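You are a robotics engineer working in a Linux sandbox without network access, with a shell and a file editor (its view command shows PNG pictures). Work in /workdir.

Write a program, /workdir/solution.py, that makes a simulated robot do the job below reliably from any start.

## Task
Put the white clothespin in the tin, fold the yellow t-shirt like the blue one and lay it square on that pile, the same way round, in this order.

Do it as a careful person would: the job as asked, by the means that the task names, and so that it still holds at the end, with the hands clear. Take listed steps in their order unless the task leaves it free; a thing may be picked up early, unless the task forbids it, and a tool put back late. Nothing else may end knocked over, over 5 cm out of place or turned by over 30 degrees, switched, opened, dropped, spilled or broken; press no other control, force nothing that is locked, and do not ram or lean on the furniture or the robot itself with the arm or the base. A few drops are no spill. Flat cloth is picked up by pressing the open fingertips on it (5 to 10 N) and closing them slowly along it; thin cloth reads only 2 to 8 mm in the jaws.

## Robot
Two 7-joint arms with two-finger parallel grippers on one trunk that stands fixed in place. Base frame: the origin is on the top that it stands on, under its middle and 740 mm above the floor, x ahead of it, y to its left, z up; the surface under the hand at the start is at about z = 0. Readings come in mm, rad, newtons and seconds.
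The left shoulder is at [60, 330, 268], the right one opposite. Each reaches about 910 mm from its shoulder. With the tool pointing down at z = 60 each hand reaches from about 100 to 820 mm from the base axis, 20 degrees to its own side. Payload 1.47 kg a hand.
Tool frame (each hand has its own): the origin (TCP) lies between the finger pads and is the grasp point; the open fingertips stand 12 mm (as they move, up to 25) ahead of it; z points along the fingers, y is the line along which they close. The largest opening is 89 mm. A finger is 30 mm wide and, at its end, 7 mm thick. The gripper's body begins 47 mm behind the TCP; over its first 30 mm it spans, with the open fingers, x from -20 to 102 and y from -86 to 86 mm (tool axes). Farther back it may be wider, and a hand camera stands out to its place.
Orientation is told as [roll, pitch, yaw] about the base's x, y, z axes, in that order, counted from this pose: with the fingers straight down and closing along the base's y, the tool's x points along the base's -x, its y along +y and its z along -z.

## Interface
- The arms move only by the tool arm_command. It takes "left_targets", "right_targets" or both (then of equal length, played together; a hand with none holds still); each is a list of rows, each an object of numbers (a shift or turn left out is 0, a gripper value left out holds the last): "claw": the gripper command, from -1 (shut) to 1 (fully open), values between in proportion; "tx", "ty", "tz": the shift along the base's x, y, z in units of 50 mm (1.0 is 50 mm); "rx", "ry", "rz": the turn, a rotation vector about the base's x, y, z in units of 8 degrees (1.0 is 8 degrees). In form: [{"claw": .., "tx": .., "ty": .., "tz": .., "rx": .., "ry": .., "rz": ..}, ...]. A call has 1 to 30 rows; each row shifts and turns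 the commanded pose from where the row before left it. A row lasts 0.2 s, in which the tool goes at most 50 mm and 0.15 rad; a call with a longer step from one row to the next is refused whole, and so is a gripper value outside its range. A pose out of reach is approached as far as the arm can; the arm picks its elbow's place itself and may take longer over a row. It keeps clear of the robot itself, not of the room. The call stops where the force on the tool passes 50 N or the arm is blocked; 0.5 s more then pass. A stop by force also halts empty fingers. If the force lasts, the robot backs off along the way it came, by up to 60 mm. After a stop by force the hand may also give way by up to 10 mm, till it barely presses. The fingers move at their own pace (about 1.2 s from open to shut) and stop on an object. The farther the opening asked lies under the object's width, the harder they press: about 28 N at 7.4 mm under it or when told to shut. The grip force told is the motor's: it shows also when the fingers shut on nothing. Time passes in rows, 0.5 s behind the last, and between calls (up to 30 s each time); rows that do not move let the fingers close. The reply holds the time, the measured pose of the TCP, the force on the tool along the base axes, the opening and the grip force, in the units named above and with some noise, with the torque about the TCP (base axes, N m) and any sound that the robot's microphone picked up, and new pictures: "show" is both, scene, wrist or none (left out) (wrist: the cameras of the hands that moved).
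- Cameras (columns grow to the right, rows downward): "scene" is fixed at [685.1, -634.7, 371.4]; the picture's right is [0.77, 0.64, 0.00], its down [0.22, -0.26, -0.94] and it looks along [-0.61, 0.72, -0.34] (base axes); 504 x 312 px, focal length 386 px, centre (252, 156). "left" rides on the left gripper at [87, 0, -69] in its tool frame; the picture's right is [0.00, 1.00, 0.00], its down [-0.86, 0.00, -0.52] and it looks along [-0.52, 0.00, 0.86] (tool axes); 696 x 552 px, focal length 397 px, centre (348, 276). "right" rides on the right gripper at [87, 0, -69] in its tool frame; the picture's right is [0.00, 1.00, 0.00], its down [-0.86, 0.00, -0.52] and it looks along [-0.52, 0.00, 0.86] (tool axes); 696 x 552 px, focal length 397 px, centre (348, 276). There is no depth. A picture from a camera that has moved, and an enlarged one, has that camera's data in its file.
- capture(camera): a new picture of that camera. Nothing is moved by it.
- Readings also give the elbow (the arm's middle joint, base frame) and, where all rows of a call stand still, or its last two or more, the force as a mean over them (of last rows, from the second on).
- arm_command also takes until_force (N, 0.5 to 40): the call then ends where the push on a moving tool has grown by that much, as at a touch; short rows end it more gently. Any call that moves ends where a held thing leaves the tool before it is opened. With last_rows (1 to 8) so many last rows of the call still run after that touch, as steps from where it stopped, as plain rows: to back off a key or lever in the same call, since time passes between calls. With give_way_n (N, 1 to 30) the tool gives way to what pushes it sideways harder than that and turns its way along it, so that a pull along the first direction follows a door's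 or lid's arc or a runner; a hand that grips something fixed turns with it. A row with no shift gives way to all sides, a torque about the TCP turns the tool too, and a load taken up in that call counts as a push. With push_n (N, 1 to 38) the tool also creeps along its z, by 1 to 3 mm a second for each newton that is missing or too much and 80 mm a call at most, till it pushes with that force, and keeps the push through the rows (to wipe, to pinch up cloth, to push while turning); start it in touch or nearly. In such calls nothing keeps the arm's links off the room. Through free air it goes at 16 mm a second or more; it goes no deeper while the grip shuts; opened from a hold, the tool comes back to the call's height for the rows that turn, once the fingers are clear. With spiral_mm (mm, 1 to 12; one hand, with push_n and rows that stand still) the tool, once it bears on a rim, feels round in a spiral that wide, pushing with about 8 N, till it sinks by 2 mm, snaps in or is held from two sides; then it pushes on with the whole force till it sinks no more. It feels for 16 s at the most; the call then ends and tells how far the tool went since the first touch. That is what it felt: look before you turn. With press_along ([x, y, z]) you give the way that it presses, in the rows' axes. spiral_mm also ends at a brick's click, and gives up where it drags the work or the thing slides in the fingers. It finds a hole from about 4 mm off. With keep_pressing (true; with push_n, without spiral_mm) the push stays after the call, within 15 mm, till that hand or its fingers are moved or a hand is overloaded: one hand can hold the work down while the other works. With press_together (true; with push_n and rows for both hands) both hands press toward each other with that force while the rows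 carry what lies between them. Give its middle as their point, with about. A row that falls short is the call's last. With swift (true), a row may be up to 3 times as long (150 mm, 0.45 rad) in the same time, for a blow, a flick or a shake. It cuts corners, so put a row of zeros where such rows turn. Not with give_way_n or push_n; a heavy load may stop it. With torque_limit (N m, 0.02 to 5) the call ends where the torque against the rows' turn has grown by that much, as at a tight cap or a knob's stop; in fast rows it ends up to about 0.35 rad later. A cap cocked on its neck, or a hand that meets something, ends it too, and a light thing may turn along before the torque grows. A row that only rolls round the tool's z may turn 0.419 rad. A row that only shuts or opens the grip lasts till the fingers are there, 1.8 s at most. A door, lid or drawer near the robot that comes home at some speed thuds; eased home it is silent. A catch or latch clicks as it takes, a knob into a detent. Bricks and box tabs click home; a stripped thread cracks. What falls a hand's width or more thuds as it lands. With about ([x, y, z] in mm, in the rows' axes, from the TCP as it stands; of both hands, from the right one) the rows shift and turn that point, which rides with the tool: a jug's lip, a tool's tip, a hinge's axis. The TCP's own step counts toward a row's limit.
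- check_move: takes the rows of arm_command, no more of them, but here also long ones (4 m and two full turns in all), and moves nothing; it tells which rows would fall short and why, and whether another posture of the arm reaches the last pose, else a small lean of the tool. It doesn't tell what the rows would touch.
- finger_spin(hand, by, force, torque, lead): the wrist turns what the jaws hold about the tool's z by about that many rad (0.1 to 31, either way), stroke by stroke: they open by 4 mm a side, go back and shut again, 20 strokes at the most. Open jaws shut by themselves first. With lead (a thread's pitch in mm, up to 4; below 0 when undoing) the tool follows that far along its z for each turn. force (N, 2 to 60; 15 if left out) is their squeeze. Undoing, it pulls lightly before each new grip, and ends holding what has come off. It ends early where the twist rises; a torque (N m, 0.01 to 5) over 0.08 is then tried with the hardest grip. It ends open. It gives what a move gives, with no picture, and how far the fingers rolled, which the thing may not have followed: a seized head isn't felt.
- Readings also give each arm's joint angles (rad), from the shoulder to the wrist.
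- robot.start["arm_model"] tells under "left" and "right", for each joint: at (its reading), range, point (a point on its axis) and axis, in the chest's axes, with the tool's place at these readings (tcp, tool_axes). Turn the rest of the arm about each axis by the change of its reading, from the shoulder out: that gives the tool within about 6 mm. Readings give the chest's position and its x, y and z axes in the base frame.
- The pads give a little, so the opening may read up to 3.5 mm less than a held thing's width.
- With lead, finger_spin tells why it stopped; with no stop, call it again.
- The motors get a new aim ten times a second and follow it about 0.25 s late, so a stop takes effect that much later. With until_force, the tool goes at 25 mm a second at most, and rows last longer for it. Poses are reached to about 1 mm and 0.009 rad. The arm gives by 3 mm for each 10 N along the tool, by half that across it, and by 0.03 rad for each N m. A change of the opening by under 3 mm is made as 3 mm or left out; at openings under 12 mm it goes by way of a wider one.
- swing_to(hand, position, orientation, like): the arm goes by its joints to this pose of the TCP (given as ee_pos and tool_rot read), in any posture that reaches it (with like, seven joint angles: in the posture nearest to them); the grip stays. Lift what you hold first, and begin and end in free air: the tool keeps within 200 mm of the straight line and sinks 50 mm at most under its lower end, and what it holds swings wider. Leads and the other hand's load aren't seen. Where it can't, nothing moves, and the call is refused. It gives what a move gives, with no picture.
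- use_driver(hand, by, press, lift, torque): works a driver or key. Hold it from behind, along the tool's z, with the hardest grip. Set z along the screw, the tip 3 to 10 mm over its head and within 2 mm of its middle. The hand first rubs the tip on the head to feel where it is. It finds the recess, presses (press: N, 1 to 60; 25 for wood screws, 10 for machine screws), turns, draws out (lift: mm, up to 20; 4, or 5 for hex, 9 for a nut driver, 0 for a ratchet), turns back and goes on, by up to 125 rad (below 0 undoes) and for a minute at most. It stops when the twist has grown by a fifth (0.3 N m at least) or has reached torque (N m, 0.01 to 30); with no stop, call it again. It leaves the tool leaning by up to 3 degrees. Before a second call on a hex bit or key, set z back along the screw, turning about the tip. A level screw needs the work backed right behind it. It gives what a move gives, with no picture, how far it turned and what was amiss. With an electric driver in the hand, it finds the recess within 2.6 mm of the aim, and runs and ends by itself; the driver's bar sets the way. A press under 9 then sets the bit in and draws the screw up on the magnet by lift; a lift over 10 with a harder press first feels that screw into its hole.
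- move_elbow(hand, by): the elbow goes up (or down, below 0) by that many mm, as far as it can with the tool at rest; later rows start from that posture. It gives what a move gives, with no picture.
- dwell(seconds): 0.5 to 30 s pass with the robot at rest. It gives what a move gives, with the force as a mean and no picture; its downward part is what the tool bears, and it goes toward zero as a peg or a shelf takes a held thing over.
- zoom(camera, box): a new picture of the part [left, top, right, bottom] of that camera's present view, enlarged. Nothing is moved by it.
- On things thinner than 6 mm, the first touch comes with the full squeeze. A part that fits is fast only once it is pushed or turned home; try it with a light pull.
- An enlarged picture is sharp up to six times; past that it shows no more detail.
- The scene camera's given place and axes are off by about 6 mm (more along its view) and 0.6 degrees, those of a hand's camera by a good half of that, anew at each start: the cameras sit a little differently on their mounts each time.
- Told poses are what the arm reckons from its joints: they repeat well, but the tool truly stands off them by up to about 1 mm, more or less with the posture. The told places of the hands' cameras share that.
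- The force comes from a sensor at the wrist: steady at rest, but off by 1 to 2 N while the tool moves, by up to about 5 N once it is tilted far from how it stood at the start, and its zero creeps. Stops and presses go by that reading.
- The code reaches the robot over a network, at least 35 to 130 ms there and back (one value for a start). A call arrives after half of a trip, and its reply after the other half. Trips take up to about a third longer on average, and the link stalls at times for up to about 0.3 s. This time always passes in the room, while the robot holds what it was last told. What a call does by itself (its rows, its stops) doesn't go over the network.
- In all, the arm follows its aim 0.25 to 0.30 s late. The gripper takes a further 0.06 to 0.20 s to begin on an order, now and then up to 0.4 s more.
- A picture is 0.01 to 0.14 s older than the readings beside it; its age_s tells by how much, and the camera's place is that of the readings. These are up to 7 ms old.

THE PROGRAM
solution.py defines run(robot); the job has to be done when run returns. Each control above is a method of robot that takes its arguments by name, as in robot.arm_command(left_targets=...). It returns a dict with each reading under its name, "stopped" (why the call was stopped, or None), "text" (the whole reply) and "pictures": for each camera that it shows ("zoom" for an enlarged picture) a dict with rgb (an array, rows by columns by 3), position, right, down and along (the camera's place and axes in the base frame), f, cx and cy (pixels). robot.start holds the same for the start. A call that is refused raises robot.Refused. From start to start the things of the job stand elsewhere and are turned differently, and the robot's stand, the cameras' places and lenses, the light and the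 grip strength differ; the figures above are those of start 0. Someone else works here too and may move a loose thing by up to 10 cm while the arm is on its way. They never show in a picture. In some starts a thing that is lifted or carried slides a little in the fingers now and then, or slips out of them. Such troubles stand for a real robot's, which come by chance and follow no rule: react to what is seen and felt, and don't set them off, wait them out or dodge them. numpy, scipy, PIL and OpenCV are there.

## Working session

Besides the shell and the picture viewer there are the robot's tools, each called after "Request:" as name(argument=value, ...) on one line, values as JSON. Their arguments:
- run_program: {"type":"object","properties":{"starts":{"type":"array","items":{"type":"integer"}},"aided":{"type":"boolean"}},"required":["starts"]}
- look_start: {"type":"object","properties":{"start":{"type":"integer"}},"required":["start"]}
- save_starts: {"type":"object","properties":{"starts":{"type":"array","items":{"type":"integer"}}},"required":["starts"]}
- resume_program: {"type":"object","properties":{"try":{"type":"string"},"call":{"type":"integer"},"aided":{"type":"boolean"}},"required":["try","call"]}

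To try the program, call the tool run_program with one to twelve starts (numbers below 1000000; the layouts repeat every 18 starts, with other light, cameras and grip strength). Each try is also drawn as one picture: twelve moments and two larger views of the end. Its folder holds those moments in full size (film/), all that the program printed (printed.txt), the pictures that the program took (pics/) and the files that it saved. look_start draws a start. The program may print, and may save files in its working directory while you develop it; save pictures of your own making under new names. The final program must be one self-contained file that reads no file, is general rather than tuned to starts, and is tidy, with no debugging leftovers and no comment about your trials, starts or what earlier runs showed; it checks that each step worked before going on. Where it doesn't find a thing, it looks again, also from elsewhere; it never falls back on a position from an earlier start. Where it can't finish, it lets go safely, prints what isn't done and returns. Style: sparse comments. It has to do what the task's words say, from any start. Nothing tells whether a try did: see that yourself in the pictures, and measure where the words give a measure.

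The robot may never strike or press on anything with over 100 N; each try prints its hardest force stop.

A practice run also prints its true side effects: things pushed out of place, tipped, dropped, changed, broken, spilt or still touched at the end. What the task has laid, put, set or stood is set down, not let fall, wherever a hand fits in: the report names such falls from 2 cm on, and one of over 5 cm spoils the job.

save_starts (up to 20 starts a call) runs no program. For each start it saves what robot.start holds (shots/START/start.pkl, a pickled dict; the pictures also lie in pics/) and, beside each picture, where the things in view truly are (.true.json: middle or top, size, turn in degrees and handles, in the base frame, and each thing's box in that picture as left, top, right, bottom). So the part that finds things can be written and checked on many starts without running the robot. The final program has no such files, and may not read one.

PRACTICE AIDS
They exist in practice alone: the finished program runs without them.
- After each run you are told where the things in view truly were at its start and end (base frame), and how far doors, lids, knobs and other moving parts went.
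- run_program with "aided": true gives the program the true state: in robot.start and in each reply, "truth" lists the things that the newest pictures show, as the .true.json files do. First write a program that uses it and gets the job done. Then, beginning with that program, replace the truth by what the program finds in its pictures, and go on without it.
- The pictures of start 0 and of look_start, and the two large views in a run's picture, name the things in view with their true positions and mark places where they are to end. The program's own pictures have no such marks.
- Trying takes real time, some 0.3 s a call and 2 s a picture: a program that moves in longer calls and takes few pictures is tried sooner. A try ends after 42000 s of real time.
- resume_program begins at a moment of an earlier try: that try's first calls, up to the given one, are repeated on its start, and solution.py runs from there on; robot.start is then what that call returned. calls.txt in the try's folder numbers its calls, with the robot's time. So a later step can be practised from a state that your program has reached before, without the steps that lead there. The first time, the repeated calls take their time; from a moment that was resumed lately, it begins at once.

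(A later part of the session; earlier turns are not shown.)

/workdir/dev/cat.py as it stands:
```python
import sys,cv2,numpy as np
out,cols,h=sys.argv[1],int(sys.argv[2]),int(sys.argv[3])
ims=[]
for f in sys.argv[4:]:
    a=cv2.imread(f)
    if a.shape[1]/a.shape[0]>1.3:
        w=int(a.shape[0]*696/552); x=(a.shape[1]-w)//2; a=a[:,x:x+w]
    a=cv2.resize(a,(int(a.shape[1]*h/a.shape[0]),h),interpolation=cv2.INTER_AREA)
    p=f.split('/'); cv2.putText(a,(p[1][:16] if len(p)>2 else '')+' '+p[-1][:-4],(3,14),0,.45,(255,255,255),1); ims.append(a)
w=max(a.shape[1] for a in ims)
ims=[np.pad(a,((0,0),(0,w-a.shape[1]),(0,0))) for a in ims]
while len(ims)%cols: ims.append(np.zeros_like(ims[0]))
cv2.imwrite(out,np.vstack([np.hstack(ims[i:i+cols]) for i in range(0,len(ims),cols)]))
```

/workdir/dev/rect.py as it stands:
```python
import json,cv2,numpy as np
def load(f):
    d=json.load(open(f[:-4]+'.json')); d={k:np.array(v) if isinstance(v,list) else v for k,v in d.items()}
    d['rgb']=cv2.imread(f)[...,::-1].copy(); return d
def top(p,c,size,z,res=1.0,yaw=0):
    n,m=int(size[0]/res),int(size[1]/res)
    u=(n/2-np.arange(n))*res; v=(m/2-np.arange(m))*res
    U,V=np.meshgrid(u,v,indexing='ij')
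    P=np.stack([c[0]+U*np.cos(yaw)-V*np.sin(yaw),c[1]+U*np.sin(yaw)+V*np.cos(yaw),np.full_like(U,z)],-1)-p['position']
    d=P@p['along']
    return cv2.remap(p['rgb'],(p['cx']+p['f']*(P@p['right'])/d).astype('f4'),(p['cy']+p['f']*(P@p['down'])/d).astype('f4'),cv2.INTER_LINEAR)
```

View /workdir/out/b.png

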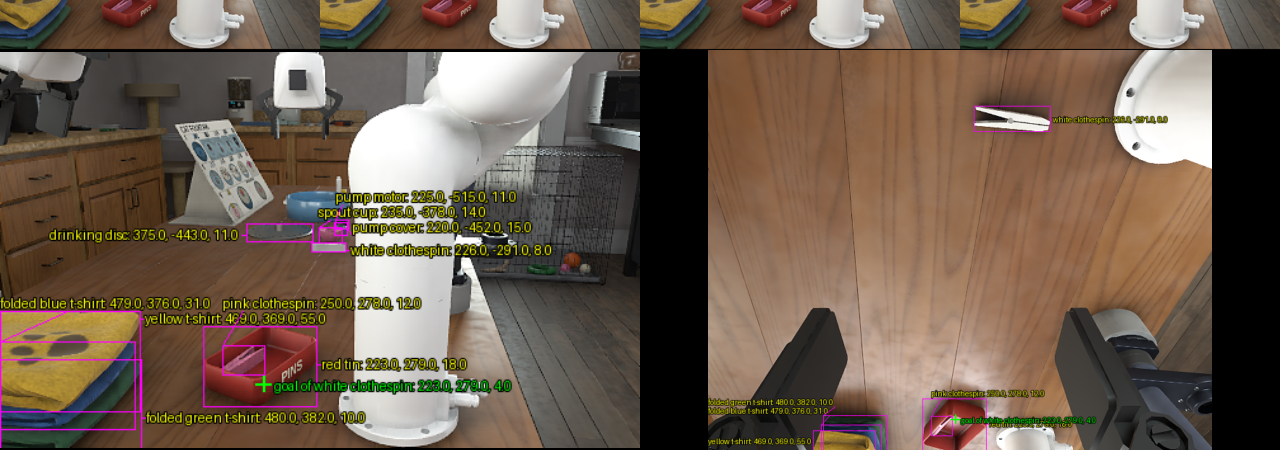

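View /workdir/out/a.png

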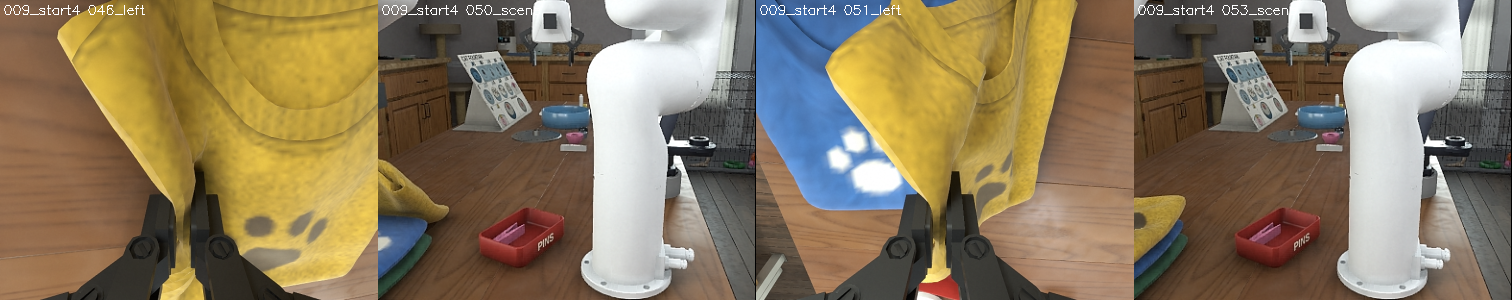

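```bash
cd /workdir; cat > dev/tr.py <<'EOF'
import json,glob,numpy as np
def things(n):
    T={}
    for f in glob.glob(f'/workdir/shots/{n}/pics/*.true.json'):
        for t in json.load(open(f))['things']: T[t['name']]=t
    return T
if __name__=='__main__':
  for n in range(18):
    T=things(n); s=f'{n:2d} '
    for k in ['white clothespin','red tin','folded blue t-shirt']:
        if k in T:
            c=np.array(T[k]['centre'][:2]); s+=f"{k[:5]} ({c[0]:4.0f},{c[1]:4.0f}) yaw {T[k]['yaw']:4.0f} L{np.hypot(*(c-[60,330])):4.0f} R{np.hypot(*(c-[60,-330])):4.0f} | "
        else: s+=k[:5]+' ?'+' '*31+'| '
    print(s)
EOF
python3 dev/tr.py
```

```text
 0 white ( 358,-301) yaw   19 L 698 R 299 | red t ( 224, 244) yaw  -75 L 185 R 597 | folde ( 467, 365) yaw  -95 L 409 R 805 | 
 1 white ( 113,-159) yaw -128 L 492 R 179 | red t ( 211, 384) yaw  -76 L 160 R 730 | folde ( 453, 408) yaw -102 L 401 R 836 | 
 2 white ( 119, 121) yaw   -5 L 217 R 455 | red t ( 117, 619) yaw -117 L 295 R 951 | folde ( 455, 662) yaw  -82 L 516 R1068 | 
 3 white ( 106, 104) yaw    3 L 231 R 436 | red t ( 134, 611) yaw -105 L 291 R 944 | folde ( 448, 676) yaw  -89 L 520 R1078 | 
 4 white ( 226,-291) yaw    0 L 643 R 171 | red t ( 223, 279) yaw -112 L 171 R 630 | folde ( 480, 376) yaw  -85 L 423 R 821 | 
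 5 white (  45,  98) yaw  -93 L 232 R 428 | red t ( 117, 599) yaw  -90 L 275 R 931 | folde ( 487, 654) yaw  -99 L 536 R1073 | 
 6 white ( 116,-228) yaw   18 L 561 R 116 | red t ( 234, 327) yaw  -57 L 174 R 680 | folde ( 474, 380) yaw  -88 L 417 R 822 | 
 7 white ( 323,-314) yaw   24 L 696 R 263 | red t (  62, 167) yaw  -71 L 163 R 497 | folde ( 407, 299) yaw  -75 L 348 R 718 | 
 8 white (  93,-205) yaw -176 L 536 R 129 | red t ( 192, 471) yaw  -72 L 193 R 812 | folde ( 472, 471) yaw  -94 L 435 R 901 | 
 9 white ( 333,-267) yaw  -17 L 656 R 280 | red t ( 316, 323) yaw  -84 L 256 R 701 | folde ( 522, 342) yaw  -75 L 462 R 815 | 
10 white ( 348,  58) yaw   -2 L 396 R 483 | red t ( 138, 601) yaw -125 L 282 R 934 | folde ( 486, 644) yaw  -74 L 529 R1063 | 
11 white ( 354, -19) yaw   -9 L 456 R 428 | red t ( 117, 554) yaw  -95 L 231 R 886 | folde ( 505, 663) yaw  -94 L 556 R1088 | 
12 white ( 241,-373) yaw  173 L 726 R 186 | red t ( 278, 208) yaw  -66 L 250 R 580 | folde ( 509, 299) yaw  -82 L 450 R 773 | 
13 white ( 127,-146) yaw   -7 L 481 R 196 | red t ( 223, 310) yaw  -86 L 164 R 660 | folde ( 499, 461) yaw  -79 L 458 R 905 | 
14 white (  65,-178) yaw   -2 L 508 R 152 | red t ( 244, 398) yaw -117 L 196 R 751 | folde ( 488, 399) yaw  -93 L 434 R 845 | 
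15 white ( 235,  -2) yaw  -25 L 375 R 372 | red t ( 174, 594) yaw  -95 L 288 R 931 | folde ( 463, 655) yaw  -99 L 518 R1064 | 
16 white (  73, -89) yaw  149 L 419 R 241 | red t ( 207, 375) yaw  -76 L 154 R 720 | folde ( 464, 469) yaw  -91 L 427 R 895 | 
17 white ( 160,  77) yaw -104 L 272 R 419 | red t ( 179, 563) yaw  -86 L 262 R 901 | folde ( 494, 657) yaw  -94 L 543 R1078 | 
```

```bash
cd /workdir; cat > dev/arm.py <<'EOF'
import math

import cv2
import numpy as np
from scipy.spatial.transform import Rotation

HANDS = ("left", "right")
SHOULDER = {"left": np.array([60.0, 330.0, 268.0]), "right": np.array([60.0, -330.0, 268.0])}
DOWN = np.diag([-1.0, 1.0, -1.0])
UP = np.array([0.0, 0.0, 1.0])
OPEN = 89.0
FINGERTIP = 25.0
CAMERA = np.array([87.0, 0.0, -69.0])


class Failure(Exception):
    """A step that could not be done."""


# ---------------------------------------------------------------- geometry

def unit(v):
    v = np.asarray(v, float)
    return v / max(np.linalg.norm(v), 1e-9)


def wrap(angle, period=2 * math.pi):
    return (angle + period / 2) % period - period / 2


def at(xy, z=0.0):
    return np.array([xy[0], xy[1], z], float)


def bearing(v):
    return math.atan2(v[1], v[0])


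def turn(vector):
    return Rotation.from_rotvec(vector).as_matrix()


def tool(heading):
    """Fingers straight down, the camera's side towards the heading."""
    return turn(UP * (heading + math.pi)) @ DOWN


def tilted(R, towards, angle):
    """Swings the fingertips towards a level direction."""
    return turn(np.cross(unit(at(towards)), UP) * angle) @ R


def outward(hand, xy):
    return np.asarray(xy)[:2] - SHOULDER[hand][:2]


def tip_pose(tip, R, width=None):
    return tip - FINGERTIP * R[:, 2], R, width


def stretch(hand, pose):
    """Distance from the shoulder to the wrist."""
    axis = pose[1][:, 2]
    d = pose[0] - 247 * axis - SHOULDER[hand]
    along = d @ axis
    return math.hypot(along, np.linalg.norm(d - along * axis) - 76)


def reaching(hand, tip, R, plane, width=None):
    """The fingertip pose, tilted within an upright plane as little as the reach allows."""
    poses = [tip_pose(tip, tilted(R, plane, math.radians(a)), width) for a in sorted(range(-44, 45, 2), key=abs)]
    return min(poses, key=lambda pose: max(stretch(hand, pose), 620))


def view_pose(target, heading, distance, pitch=0.35, width=OPEN):
    """Puts the target into the part of the picture that the fingers leave free."""
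    R = tilted(tool(heading), (math.cos(heading), math.sin(heading)), pitch)
    return target - R @ (unit([-0.35, 0, 0.95]) * distance + CAMERA), R, width


class Frame:
    """A place and heading on the table: u runs along the heading, v to its left."""

    def __init__(self, origin, heading):
        self.origin = np.array(origin[:2], float)
        self.heading = float(heading)
        self.ahead = np.array([math.cos(heading), math.sin(heading)])
        self.left = np.array([-self.ahead[1], self.ahead[0]])

    def __call__(self, u, v):
        return self.origin + self.ahead * u + self.left * v

    def local(self, xy):
        d = np.asarray(xy)[..., :2] - self.origin
        return np.stack([d @ self.ahead, d @ self.left], -1)

    def moved(self, u, v, angle=0.0):
        return Frame(self(u, v), self.heading + angle)


# ---------------------------------------------------------------- motion

def claw(width):
    return float(np.clip(2 * width / OPEN - 1, -1, 1))


def row_count(pairs, step):
    return max(1, *(math.ceil(max(np.linalg.norm(b[0] - a[0]) / step,
                                  Rotation.from_matrix(b[1] @ a[1].T).magnitude() / 0.14)) for a, b in pairs))


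def between(a, b, k):
    spin = Rotation.from_matrix(b[1] @ a[1].T).as_rotvec()
    return a[0] + (b[0] - a[0]) * k, turn(spin * k) @ a[1], b[2]


def rows_along(start, poses):
    rows = []
    for a, b in zip([start] + poses, poses):
        step = (b[0] - a[0]) / 50
        spin = Rotation.from_matrix(b[1] @ a[1].T).as_rotvec() / math.radians(8)
        rows.append(dict(zip(("tx", "ty", "tz", "rx", "ry", "rz"), map(float, (*step, *spin)))))
        if b[2] is not None:
            rows[-1]["claw"] = claw(b[2])
    return rows


def polar(hand, pose):
    """Radius, bearing and height about the arm's own base, the wrist's twist and the tool's tilt."""
    p, R = pose[:2]
    d = outward(hand, p)
    heading = bearing(R[:, 0])
    tilt = Rotation.from_matrix(tool(heading).T @ R).as_rotvec()
    return np.array([np.linalg.norm(d), bearing(d), p[2], wrap(heading - bearing(d)), *tilt])


def from_polar(hand, c, width):
    xy = SHOULDER[hand][:2] + c[0] * np.array([math.cos(c[1]), math.sin(c[1])])
    return at(xy, c[2]), tool(c[1] + c[3]) @ turn(c[4:]), width


class Arms:
    """Poses are (TCP, rotation matrix, opening or None)."""

    def __init__(self, robot):
        self.robot = robot
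        self.state = robot.start

    def note(self, reply):
        if "left_ee_pos" in reply:
            self.state = reply
        return reply

    def pose(self, hand):
        R = Rotation.from_euler("xyz", self.state[hand + "_tool_rot"]).as_matrix() @ DOWN
        return np.array(self.state[hand + "_ee_pos"], float), R, None

    def tip(self, hand):
        p, R, _ = self.pose(hand)
        return p + FINGERTIP * R[:, 2]

    def width(self, hand):
        return float(self.state[hand + "_grip_width"])

    def push(self, hand):
        return float(self.state[hand + "_contact_force"][2])

    def look(self, hand):
        return self.note(self.robot.capture(camera=hand))["pictures"][hand]

    def command(self, rows, **options):
        return self.note(self.robot.arm_command(**{h + "_targets": r for h, r in rows.items()}, **options))

    def grip(self, widths):
        self.command({h: [{"claw": claw(w)}] for h, w in widths.items()})

    def play(self, paths, **options):
        """True if the paths were run to their ends."""
        rows = {h: rows_along(self.pose(h), path) for h, path in paths.items()}
        for i in range(0, max(map(len, rows.values())), 30):
            if self.command({h: r[i:i + 30] for h, r in rows.items()}, **options)["stopped"]:
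                return False
        return all(np.linalg.norm(self.pose(h)[0] - path[-1][0]) < 12 for h, path in paths.items())

    def go(self, ways, step=45.0, **options):
        """Straight from pose to pose, the hands in step."""
        last = {h: self.pose(h) for h in ways}
        paths = {h: [] for h in ways}
        for goals in zip(*ways.values()):
            n = row_count(zip(last.values(), goals), step)
            for h, goal in zip(ways, goals):
                paths[h] += [between(last[h], goal, (i + 1) / n) for i in range(n)]
                last[h] = goal
        return self.play(paths, **options)

    def arc(self, hand, goal, n):
        a, b = polar(hand, self.pose(hand)), polar(hand, goal)
        twist = self.state[hand + "_joint angles"][6] * (1 if hand == "left" else -1)
        a[3] = twist + wrap(a[3] - twist)
        return [from_polar(hand, a + (b - a) * i / n, goal[2]) for i in range(n + 1)]

    def swing(self, goals):
        """Round the arms' own bases, which keeps the wrists within their range."""
        n = 1
        for h, goal in goals.items():
            fine = self.arc(h, goal, 20)
            n = max(n, math.ceil(row_count(zip(fine, fine[1:]), 45 / 20) * 1.0))
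        return self.play({h: self.arc(h, goal, n)[1:] for h, goal in goals.items()})
EOF
python3 - <<'EOF'
s=open('/workdir/dev/arm.py').read()
old=s[s.index('    def swing'):]
new='''    def swing(self, goals):
        """Round the arms' own bases, which keeps the wrists within their range."""
        n = 1
        while True:
            arcs = {h: self.arc(h, goal, n) for h, goal in goals.items()}
            if all(row_count(zip(arc, arc[1:]), 45) == 1 for arc in arcs.values()):
                return self.play({h: arc[1:] for h, arc in arcs.items()})
            n += 1
'''
s=s.replace(old,new)
s=s.replace('''        a[3] = twist + wrap(a[3] - twist)
''','''        a[3] = twist + wrap(a[3] - twist)
''')
open('/workdir/dev/arm.py','w').write(s)
EOF
cat > dev/dbg.py <<'EOF'


import os, time
T0 = time.time()
START = int(os.getcwd().split('start')[-1].split('_')[0]) if 'start' in os.getcwd() else 0


def log(*a):
    with open("log.txt", "a") as f:
        print(*a, file=f)


def brief(b, tag):
    s = b.state
    log(tag, "t=%.1f" % s["t"], "wall=%.0f" % (time.time() - T0), (s["stopped"] or "")[:90], *["%s p=%s f=%s w=%.1f" % (h[0], np.round(b.tip(h), 1), s[h + "_contact_force"], b.width(h)) for h in HANDS])
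EOF
cat > dev/e6.py <<'EOF'


def run(robot):
    b = Arms(robot)
    ok = b.swing({'left': view_pose(np.array([270., 330, 0]), 0, 490, .1), 'right': view_pose(np.array([270., -200, 0]), 0, 490, .1)})
    brief(b, 'survey %s' % ok); log(b.state['left_joint angles'], b.state['right_joint angles'])
    b.look('left'); b.look('right')
    if START % 18 == 0:
        h = 'left'
        first = True
        for phi in (0, -1.5):
          for rel in (0, 1.57, -1.57):
            for tilt in (0, -.25, -.5):
                res = []
                for r in (130, 150, 170, 190, 210, 230):
                    d = np.array([math.cos(phi), math.sin(phi)])
                    R = tilted(tool(phi + rel), d, tilt)
                    xy = SHOULDER[h][:2] + d * r
                    poses = [tip_pose(at(SHOULDER[h][:2] + d * 280, 200), R, 25), tip_pose(at(xy, 70), R), tip_pose(at(xy, 6), R)]
                    rep = robot.check_move(left_targets=rows_along(b.pose(h), poses))
                    if first or r == 130:
                        log({k: v for k, v in rep.items() if k != 'pictures'} if first else rep['text']); first = False
                    res.append(rep['text'])
                log('==', phi, rel, tilt, [t[:40] for t in res])
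EOF
cat dev/arm.py dev/dbg.py dev/e6.py > solution.py
```

```text
(no output)
```

Request:
run_program(starts=[18,23,25,32])

```text
start 18: the program ran to its end; ended at 16 s after 111 calls; force stops 0; side effects: none; picture: runs/010_start18/film.png
truly, at the start (base frame, mm): white clothespin middle [358.0, -301.0, 8.0], turned 19.0 degrees; yellow t-shirt middle [416.0, -39.0, 2.0], its own corners (two of the hem, then the upper outer ends) [[166.0, 98.0, 2.0], [206.0, -233.0, 2.0], [561.0, -276.0, 3.0], [499.0, 225.0, 3.0]], the middle of its top edge [617.0, -15.0, 2.0], 100% lying open; spout cup middle [235.0, -378.0, 14.0], turned -90.0 degrees; drinking disc middle [375.0, -443.0, 11.0], turned -90.0 degrees; red tin middle [224.0, 244.0, 18.0], turned -75.0 degrees; pump cover middle [220.0, -452.0, 15.0], turned -90.0 degrees; folded blue t-shirt middle [467.0, 365.0, 31.0], turned -95.0 degrees; folded green t-shirt middle [465.0, 364.0, 10.0], turned -98.0 degrees; pump motor middle [225.0, -515.0, 11.0], turned -90.0 degrees
truly, at the end (base frame, mm): white clothespin middle [358.0, -301.0, 8.0], turned 19.0 degrees; tin top [224.0, 244.0, 4.0], turned -75.0 degrees; yellow t-shirt middle [416.0, -39.0, 2.0], its own corners (two of the hem, then the upper outer ends) [[166.0, 98.0, 2.0], [206.0, -233.0, 2.0], [561.0, -276.0, 3.0], [499.0, 225.0, 3.0]], the middle of its top edge [617.0, -15.0, 2.0], 100% lying open; pink clothespin middle [246.0, 260.0, 12.0], turned -72.0 degrees; folded blue t-shirt middle [467.0, 365.0, 31.0], turned -95.0 degrees; red tin middle [224.0, 244.0, 18.0], turned -75.0 degrees; folded green t-shirt middle [465.0, 364.0, 10.0], turned -98.0 degrees; spout cup middle [235.0, -378.0,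 14.0], turned -90.0 degrees

start 23: the program ran to its end; ended at 6 s after 3 calls; force stops 0; side effects: none; picture: runs/010_start23/film.png
truly, at the start (base frame, mm): white clothespin middle [45.0, 98.0, 8.0], turned -93.0 degrees; yellow t-shirt middle [416.0, 261.0, 2.0], its own corners (two of the hem, then the upper outer ends) [[166.0, 398.0, 2.0], [207.0, 67.0, 2.0], [561.0, 24.0, 3.0], [500.0, 525.0, 3.0]], the middle of its top edge [618.0, 285.0, 2.0], 100% lying open; drinking disc middle [375.0, -143.0, 11.0], turned -90.0 degrees; spout cup middle [235.0, -78.0, 14.0], turned -90.0 degrees; folded blue t-shirt middle [488.0, 653.0, 31.0], turned -99.0 degrees; pump cover middle [220.0, -152.0, 15.0], turned -90.0 degrees; folded green t-shirt middle [486.0, 652.0, 10.0], turned -102.0 degrees; red tin middle [118.0, 599.0, 18.0], turned -90.0 degrees; pump motor middle [225.0, -215.0, 11.0], turned -90.0 degrees
truly, at the end (base frame, mm): white clothespin middle [45.0, 98.0, 8.0], turned -93.0 degrees; tin top [118.0, 599.0, 4.0], turned -90.0 degrees; yellow t-shirt middle [416.0, 261.0, 2.0], its own corners (two of the hem, then the upper outer ends) [[166.0, 398.0, 2.0], [207.0, 67.0, 2.0], [561.0, 24.0, 3.0], [500.0, 525.0, 3.0]], the middle of its top edge [618.0, 285.0, 2.0], 100% lying open; pump motor middle [225.0, -215.0, 11.0], turned -90.0 degrees; pump cover middle [220.0, -152.0, 15.0], turned -90.0 degrees; drinking disc middle [375.0, -143.0, 11.0], turned -90.0 degrees; spout cup middle [235.0, -78.0, 14.0], turned -90.0 degrees; fountain bowl middle [310.0, -350.0, 30.0], turned -90.0 degrees

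start 25: the program ran to its end; ended at 6 s after 3 calls; force stops 0; side effects: none; picture: runs/010_start25/film.png
truly, at the start (base frame, mm): white clothespin middle [323.0, -314.0, 8.0], turned 24.0 degrees; yellow t-shirt middle [366.0, -89.0, 2.0], its own corners (two of the hem, then the upper outer ends) [[116.0, 48.0, 2.0], [156.0, -283.0, 2.0], [511.0, -326.0, 3.0], [449.0, 175.0, 3.0]], the middle of its top edge [567.0, -65.0, 2.0], 100% lying open; folded blue t-shirt middle [407.0, 299.0, 31.0], turned -75.0 degrees; folded green t-shirt middle [405.0, 308.0, 10.0], turned -78.0 degrees; drinking disc middle [325.0, -493.0, 11.0], turned -90.0 degrees; spout cup middle [185.0, -428.0, 14.0], turned -90.0 degrees
truly, at the end (base frame, mm): white clothespin middle [323.0, -314.0, 8.0], turned 24.0 degrees; tin top [62.0, 167.0, 4.0], turned -71.0 degrees; yellow t-shirt middle [366.0, -89.0, 2.0], its own corners (two of the hem, then the upper outer ends) [[116.0, 48.0, 2.0], [156.0, -283.0, 2.0], [511.0, -326.0, 3.0], [449.0, 175.0, 3.0]], the middle of its top edge [567.0, -65.0, 2.0], 100% lying open; folded blue t-shirt middle [407.0, 299.0, 31.0], turned -75.0 degrees; folded green t-shirt middle [405.0, 308.0, 10.0], turned -78.0 degrees

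start 32: the program ran to its end; ended at 5 s after 3 calls; force stops 0; side effects: none; picture: runs/010_start32/film.png
truly, at the start (base frame, mm): white clothespin middle [65.0, -178.0, 8.0], turned -2.0 degrees; yellow t-shirt middle [366.0, 11.0, 2.0], its own corners (two of the hem, then the upper outer ends) [[116.0, 148.0, 2.0], [156.0, -183.0, 2.0], [511.0, -226.0, 3.0], [449.0, 275.0, 3.0]], the middle of its top edge [567.0, 35.0, 2.0], 100% lying open; folded blue t-shirt middle [488.0, 399.0, 31.0], turned -93.0 degrees; pink clothespin middle [272.0, 395.0, 12.0], turned -114.0 degrees; folded green t-shirt middle [487.0, 399.0, 10.0], turned -95.0 degrees; red tin middle [244.0, 398.0, 18.0], turned -117.0 degrees; drinking disc middle [325.0, -393.0, 11.0], turned -90.0 degrees; spout cup middle [185.0, -328.0, 14.0], turned -90.0 degrees
truly, at the end (base frame, mm): white clothespin middle [65.0, -178.0, 8.0], turned -2.0 degrees; tin top [244.0, 398.0, 4.0], turned -117.0 degrees; yellow t-shirt middle [366.0, 11.0, 2.0], its own corners (two of the hem, then the upper outer ends) [[116.0, 148.0, 2.0], [156.0, -183.0, 2.0], [511.0, -226.0, 3.0], [449.0, 275.0, 3.0]], the middle of its top edge [567.0, 35.0, 2.0], 100% lying open; pink clothespin middle [272.0, 395.0, 12.0], turned -114.0 degrees; red tin middle [244.0, 398.0, 18.0], turned -117.0 degrees; folded blue t-shirt middle [488.0, 399.0, 31.0], turned -93.0 degrees; spout cup middle [185.0, -328.0, 14.0], turned -90.0 degrees; folded green t-shirt middle [487.0, 399.0, 10.0], turned -95.0 degrees; drinking disc middle [325.0, -393.0, 11.0], turned -90.0 degrees
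```

```bash
cd /workdir; cut -c1-620 runs/010_start18/log.txt | head -24; python3 dev/cat.py out/a.png 4 330 runs/010_start{18,23,25,32}/pics/00[1-9]_left.png runs/010_start{18,23,25,32}/pics/00[1-9]_right.png
```

```text
survey True t=5.3 wall=19  l p=[315.5 330.2 373.1] f=[0.0, -0.5, -0.2] w=88.9 r p=[ 315.1 -200.2  371.8] f=[-0.4, 0.2, -0.2] w=88.9
[-0.084, -0.803, 0.045, 2.225, 0.037, 1.621, -0.047] [0.49, -0.689, 0.016, 2.169, -0.038, 1.58, 0.501]
{'stopped': None, 'text': 'left hand would fall short: row 2, 3 (row 2: joint 2, 4 at its end (1 is at the shoulder); short by 12.0 mm and 0.0 rad; another posture of the arm reaches the last pose)', 'left hand would fall short': 'row 2, 3 (row 2: joint 2, 4 at its end (1 is at the shoulder); short by 12.0 mm and 0.0 rad; another posture of the arm reaches the last pose)'}
== 0 0 0 ['left hand would fall short: row 2, 3 (ro', 'left hand would fall short: row 3 (row 3', 'left hand would fall short: row 3 (row 3', 'every row is in reach', 'every row is in reach', 'every row is in reach']
every row is in reach
== 0 0 -0.25 ['every row is in reach', 'every row is in reach', 'every row is in reach', 'every row is in reach', 'every row is in reach', 'every row is in reach']
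every row is in reach
== 0 0 -0.5 ['every row is in reach', 'every row is in reach', 'every row is in reach', 'every row is in reach', 'every row is in reach', 'every row is in reach']
left hand would fall short: row 2, 3 (row 2: the arm would meet the robot's body; short by 40.0 mm and 0.0 rad; no clear posture reaches the last pose from here)
== 0 1.57 0 ['left hand would fall short: row 2, 3 (ro', 'left hand would fall short: row 2, 3 (ro', 'left hand would fall short: row 3 (row 3', 'every row is in reach', 'every row is in reach', 'every row is in reach']
left hand would fall short: row 3 (row 3: the arm would meet the robot's body; short by 65.0 mm and 0.0 rad; no clear posture reaches the last pose from here; it does with the tool turned by [0.0, 0.524, 0.0] rad about the base axes)
== 0 1.57 -0.25 ['left hand would fall short: row 3 (row 3', 'every row is in reach', 'every row is in reach', 'every row is in reach', 'every row is in reach', 'every row is in reach']
every row is in reach
== 0 1.57 -0.5 ['every row is in reach', 'every row is in reach', 'every row is in reach', 'every row is in reach', 'every row is in reach', 'every row is in reach']
left hand would fall short: row 2, 3 (row 2: the arm would meet the robot's body; short by 34.0 mm and 0.0 rad; no clear posture reaches the last pose from here)
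== 0 -1.57 0 ['left hand would fall short: row 2, 3 (ro', 'left hand would fall short: row 2, 3 (ro', 'left hand would fall short: row 3 (row 3', 'every row is in reach', 'every row is in reach', 'every row is in reach']
left hand would fall short: row 3 (row 3: the arm would meet the robot's body; short by 64.0 mm and 0.0 rad; no clear posture reaches the last pose from here; it does with the tool turned by [-0.367, 0.367, 0.087] rad about the base axes)
== 0 -1.57 -0.25 ['left hand would fall short: row 3 (row 3', 'every row is in reach', 'every row is in reach', 'every row is in reach', 'every row is in reach', 'every row is in reach']
every row is in reach
== 0 -1.57 -0.5 ['every row is in reach', 'every row is in reach', 'every row is in reach', 'every row is in reach', 'every row is in reach', 'every row is in reach']
left hand would fall short: row 2, 3 (row 2: joint 2, 4 at its end (1 is at the shoulder); short by 12.0 mm and 0.0 rad; another posture of the arm reaches the last pose)
== -1.5 0 0 ['left hand would fall short: row 2, 3 (ro', 'left hand would fall short: row 3 (row 3', 'left hand would fall short: row 3 (row 3', 'every row is in reach', 'every row is in reach', 'every row is in reach']
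every row is in reach
== -1.5 0 -0.25 ['every row is in reach', 'every row is in reach', 'every row is in reach', 'every row is in reach', 'every row is in reach', 'every row is in reach']
```

View /workdir/out/a.png

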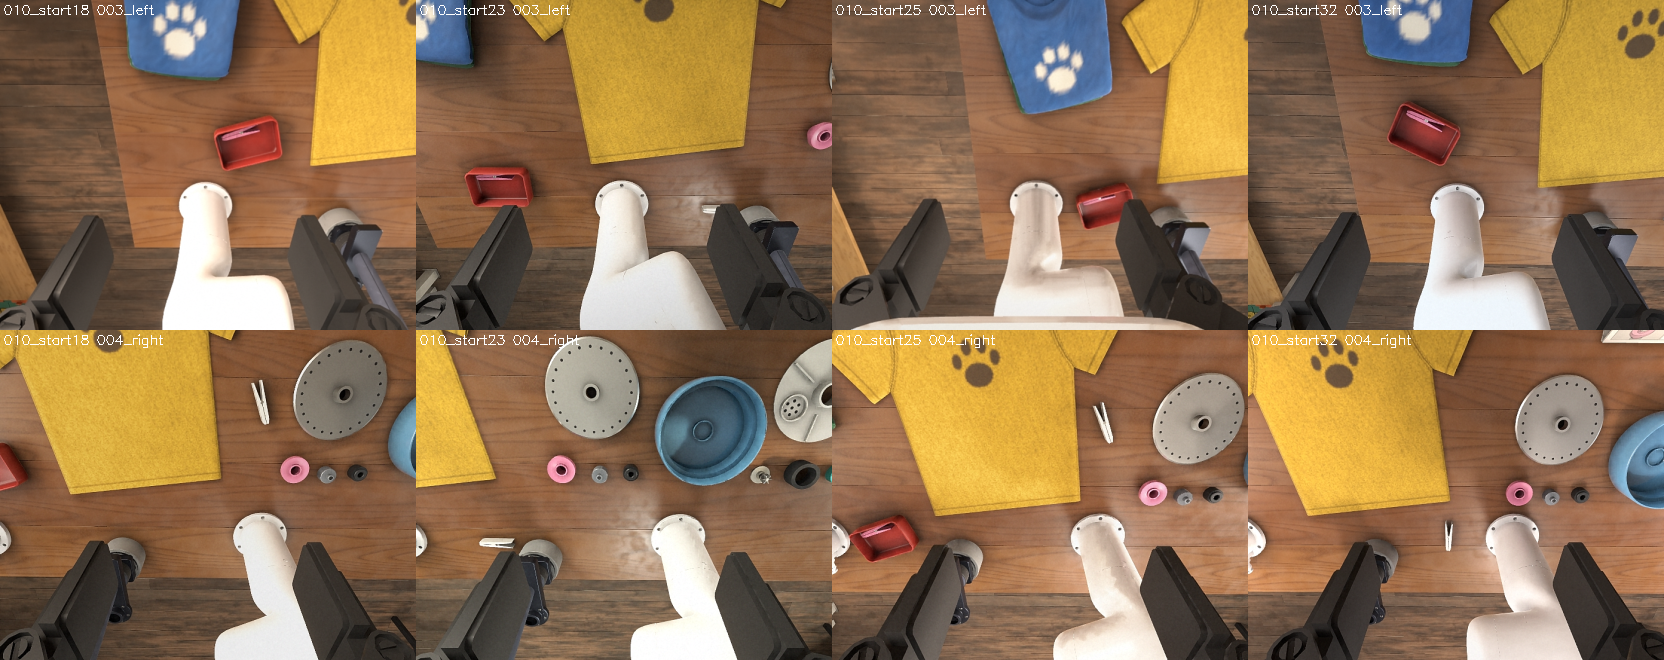

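```bash
cd /workdir; cat > dev/t2.py <<'EOF'
exec(open('dev/arm.py').read())
import pickle
ims=[]
for n in range(18):
    s=pickle.load(open(f'shots/{n}/start.pkl','rb'))
    class R_: start=s
    b=Arms(R_)
    for h in HANDS:
        p=s['pictures'][h]; P,R,_=b.pose(h)
        def px(q):
            d=P+R@np.array(q,float)-p['position']; z=d@p['along']; return np.array([p['cx']+p['f']*(d@p['right'])/z,p['cy']+p['f']*(d@p['down'])/z])
        if h=='left': print(n,(R.T@(p['position']-P)).round(1),(R.T@p['along']).round(3),p['f'],px([15,44.5,12]).round(),px([15,-44.5,12]).round())
        if n<6:
            im=p['rgb'].copy()
            for y in (44.5,-44.5):
                pts=np.array([px([15,y,-20]),px([15,y,12]),px([-15,y,12]),px([-15,y,-20])]).astype(np.int32)
                cv2.polylines(im,[pts],False,(0,255,0),1)
            ims.append(np.hstack([im[320:500,90:230],im[320:500,466:606]]))
cv2.imwrite('out/a.png',np.vstack([np.hstack(ims[i:i+6]) for i in (0,6)])[...,::-1])
EOF
python3 dev/t2.py
```

```text
0 [ 86.8  -0.4 -68.7] [-0.517 -0.     0.856] 397.3 [516. 350.] [183. 350.]
1 [ 86.5   0.5 -68.5] [-0.517 -0.001  0.856] 397.3 [513. 350.] [179. 349.]
2 [ 86.6  -0.7 -69.1] [-0.519 -0.001  0.855] 397.3 [517. 347.] [185. 348.]
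3 [ 86.1   0.1 -68.9] [-0.516 -0.     0.857] 397.3 [514. 348.] [181. 348.]
4 [ 86.9  -0.6 -68.8] [-0.516  0.     0.857] 397.3 [516. 351.] [184. 350.]
5 [ 86.   -0.8 -66.4] [-0.517  0.002  0.856] 397.3 [520. 353.] [180. 353.]
6 [ 87.1  -0.8 -68.5] [-0.518 -0.002  0.856] 397.3 [518. 351.] [185. 351.]
7 [ 86.2   0.5 -68.8] [-0.517  0.001  0.856] 397.3 [512. 348.] [179. 347.]
8 [ 86.3  -0.5 -68.8] [-0.517 -0.     0.856] 397.3 [517. 348.] [183. 348.]
9 [ 87.1  -0.5 -68.8] [-0.518 -0.001  0.855] 397.3 [516. 350.] [184. 350.]
10 [ 86.4  -0.1 -69.2] [-0.518 -0.002  0.856] 397.3 [516. 347.] [183. 347.]
11 [ 86.7  -0.8 -68.6] [-0.516  0.     0.856] 397.3 [517. 350.] [184. 350.]
12 [ 87.4  -0.1 -68.6] [-0.519 -0.     0.855] 397.3 [515. 350.] [183. 351.]
13 [ 86.5   0.8 -68.4] [-0.518 -0.001  0.856] 397.3 [512. 350.] [178. 349.]
14 [ 86.5  -0.4 -68.7] [-0.518  0.     0.855] 397.3 [516. 349.] [183. 348.]
15 [ 87.1   0.6 -69. ] [-0.515 -0.     0.857] 397.3 [512. 351.] [180. 351.]
16 [ 86.1  -0.1 -68.8] [-0.518  0.001  0.856] 397.3 [515. 347.] [181. 348.]
17 [ 86.2  -0.2 -68.6] [-0.517  0.001  0.856] 397.3 [515. 349.] [181. 348.]
```

View /workdir/out/a.png

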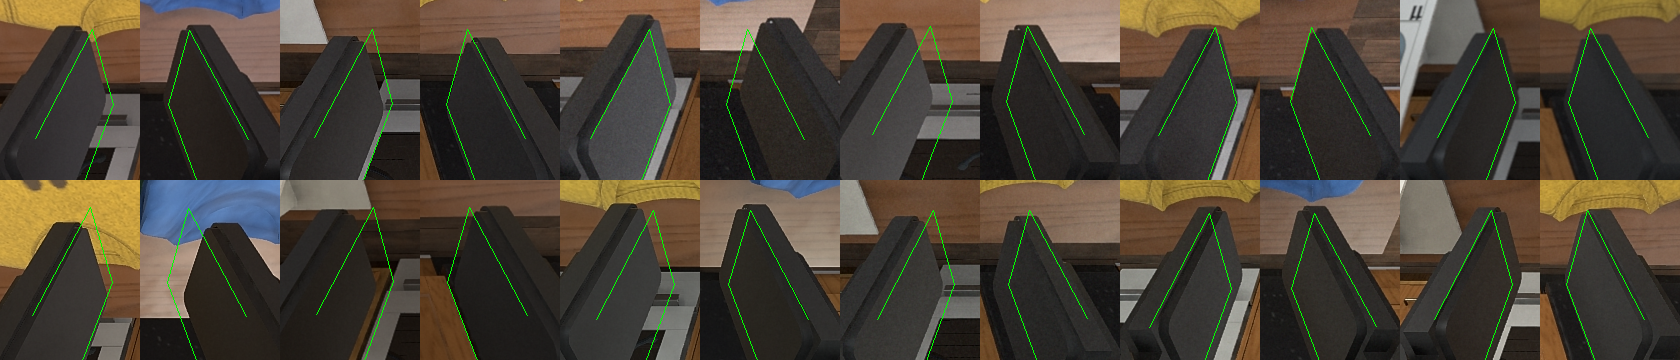

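```bash
cd /workdir; cat > dev/t3.py <<'EOF'
exec(open('dev/arm.py').read())
import sys,glob; sys.path.insert(0,'dev')
from rect import load
def hsv(pic):
    return cv2.cvtColor(cv2.GaussianBlur(pic["rgb"].astype(np.float32) / 255, (0, 0), 1.0), cv2.COLOR_RGB2HSV).transpose(2, 0, 1)
def tips(pic):
    h,s,v=hsv(pic); dark=((s*v<0.09)&(v<0.55)).astype(np.uint8); out=[]
    for col in (166,530):
        w=cv2.morphologyEx(dark[305:410,col-60:col+60],cv2.MORPH_OPEN,np.ones((5,5),np.uint8))
        lab=cv2.connectedComponents(w)[1]; 
        if not lab[-1].any(): return None
        m=lab==np.bincount(lab[-1][lab[-1]>0]).argmax(); run=m.sum(1); top=int(np.argmax(run>=12))
        if not(0<top<75 and 18<run[top+5]<40 and 38<run[top+25]<66): return None
        out.append((col-60+np.nonzero(m[top+2:top+8])[1].mean(),305+top,run[top+5],run[top+25]))
    return np.array(out)
A=[]
for d in sorted(glob.glob('runs/00[56]*')+glob.glob('runs/010*')):
  for h in HANDS:
    r=[tips(load(f)) for f in sorted(glob.glob(d+f'/pics/*_{h}.png'))]; g=[x for x in r if x is not None]
    if g:
        m=np.median(g,0); A.append(m); print(d[5:],h,len(g),'/',len(r),m.round().astype(int).tolist(),np.abs(np.array(g)-m)[:,:,:2].max().round(1))
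print(np.mean(A,0).round(1),np.std(A,0).round(1))
EOF
python3 dev/t3.py
```

```text
005_start13 left 5 / 10 [[181, 354, 29, 47], [532, 356, 30, 50]] 1.0
005_start13 right 1 / 5 [[149, 354, 33, 54], [508, 355, 30, 48]] 0.0
005_start16 left 4 / 10 [[166, 358, 29, 48], [538, 358, 30, 50]] 1.1
005_start16 right 2 / 5 [[159, 336, 30, 52], [525, 339, 30, 50]] 1.0
005_start2 left 4 / 8 [[173, 350, 32, 49], [534, 349, 32, 52]] 1.3
005_start2 right 1 / 4 [[177, 353, 31, 48], [524, 353, 33, 52]] 0.0
005_start3 left 5 / 10 [[158, 364, 33, 52], [550, 363, 34, 56]] 2.0
005_start3 right 1 / 5 [[143, 351, 32, 55], [540, 346, 31, 54]] 0.0
005_start4 left 5 / 10 [[154, 344, 31, 53], [520, 345, 31, 50]] 2.0
005_start4 right 2 / 5 [[156, 357, 33, 53], [511, 357, 31, 48]] 0.4
005_start8 left 2 / 10 [[152, 366, 31, 52], [533, 369, 32, 50]] 0.5
005_start8 right 1 / 5 [[153, 361, 34, 52], [529, 361, 31, 52]] 0.0
005_start9 left 4 / 10 [[152, 359, 32, 52], [530, 359, 31, 50]] 1.0
005_start9 right 2 / 5 [[159, 350, 32, 52], [518, 349, 30, 48]] 1.0
006_start0 left 5 / 9 [[159, 347, 30, 51], [525, 346, 32, 50]] 1.4
006_start1 left 5 / 9 [[170, 336, 31, 51], [545, 338, 33, 55]] 2.0
006_start1 right 1 / 2 [[143, 344, 33, 54], [512, 346, 32, 50]] 0.0
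006_start12 left 3 / 9 [[163, 354, 30, 50], [534, 355, 31, 51]] 2.1
006_start12 right 2 / 2 [[176, 340, 30, 50], [543, 341, 33, 57]] 1.1
006_start13 left 5 / 8 [[181, 355, 31, 48], [533, 356, 30, 50]] 1.2
006_start13 right 1 / 2 [[149, 354, 33, 54], [508, 355, 30, 48]] 0.0
006_start2 left 5 / 9 [[173, 350, 31, 49], [534, 349, 32, 53]] 1.8
006_start2 right 1 / 2 [[178, 354, 30, 46], [521, 354, 32, 47]] 0.0
006_start3 left 5 / 9 [[158, 364, 33, 53], [551, 363, 34, 55]] 2.0
006_start4 left 5 / 8 [[154, 344, 32, 53], [520, 345, 32, 51]] 1.0
006_start4 right 1 / 2 [[156, 357, 33, 53], [511, 357, 32, 49]] 0.0
006_start5 left 5 / 9 [[180, 347, 29, 47], [520, 346, 30, 48]] 2.0
006_start5 right 1 / 2 [[179, 349, 29, 47], [525, 350, 31, 49]] 0.0
006_start6 left 5 / 9 [[174, 355, 30, 48], [517, 356, 30, 47]] 1.0
006_start6 right 2 / 2 [[162, 344, 32, 54], [546, 344, 34, 57]] 1.0
006_start7 left 5 / 9 [[175, 337, 29, 48], [533, 338, 30, 51]] 1.0
006_start8 left 2 / 9 [[153, 366, 30, 51], [532, 369, 31, 50]] 0.9
006_start9 left 4 / 9 [[152, 359, 32, 53], [530, 359, 32, 51]] 1.0
006_start9 right 2 / 2 [[159, 350, 30, 50], [518, 350, 31, 50]] 0.5
010_start18 left 1 / 2 [[153, 364, 31, 52], [515, 362, 28, 46]] 0.0
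010_start18 right 1 / 2 [[161, 354, 31, 51], [524, 358, 32, 50]] 0.0
010_start23 left 1 / 2 [[158, 346, 32, 52], [521, 342, 32, 50]] 0.0
010_start25 left 2 / 2 [[165, 336, 29, 51], [505, 336, 29, 48]] 2.0
010_start25 right 2 / 2 [[194, 356, 28, 58], [554, 364, 34, 56]] 14.2
010_start32 right 1 / 2 [[189, 356, 30, 53], [546, 358, 34, 55]] 0.0
[[163.6 351.8  31.   51.2]
 [527.9 352.4  31.4  50.8]] [[12.5  8.2  1.5  2.6]
 [12.6  8.4  1.5  2.9]]
```

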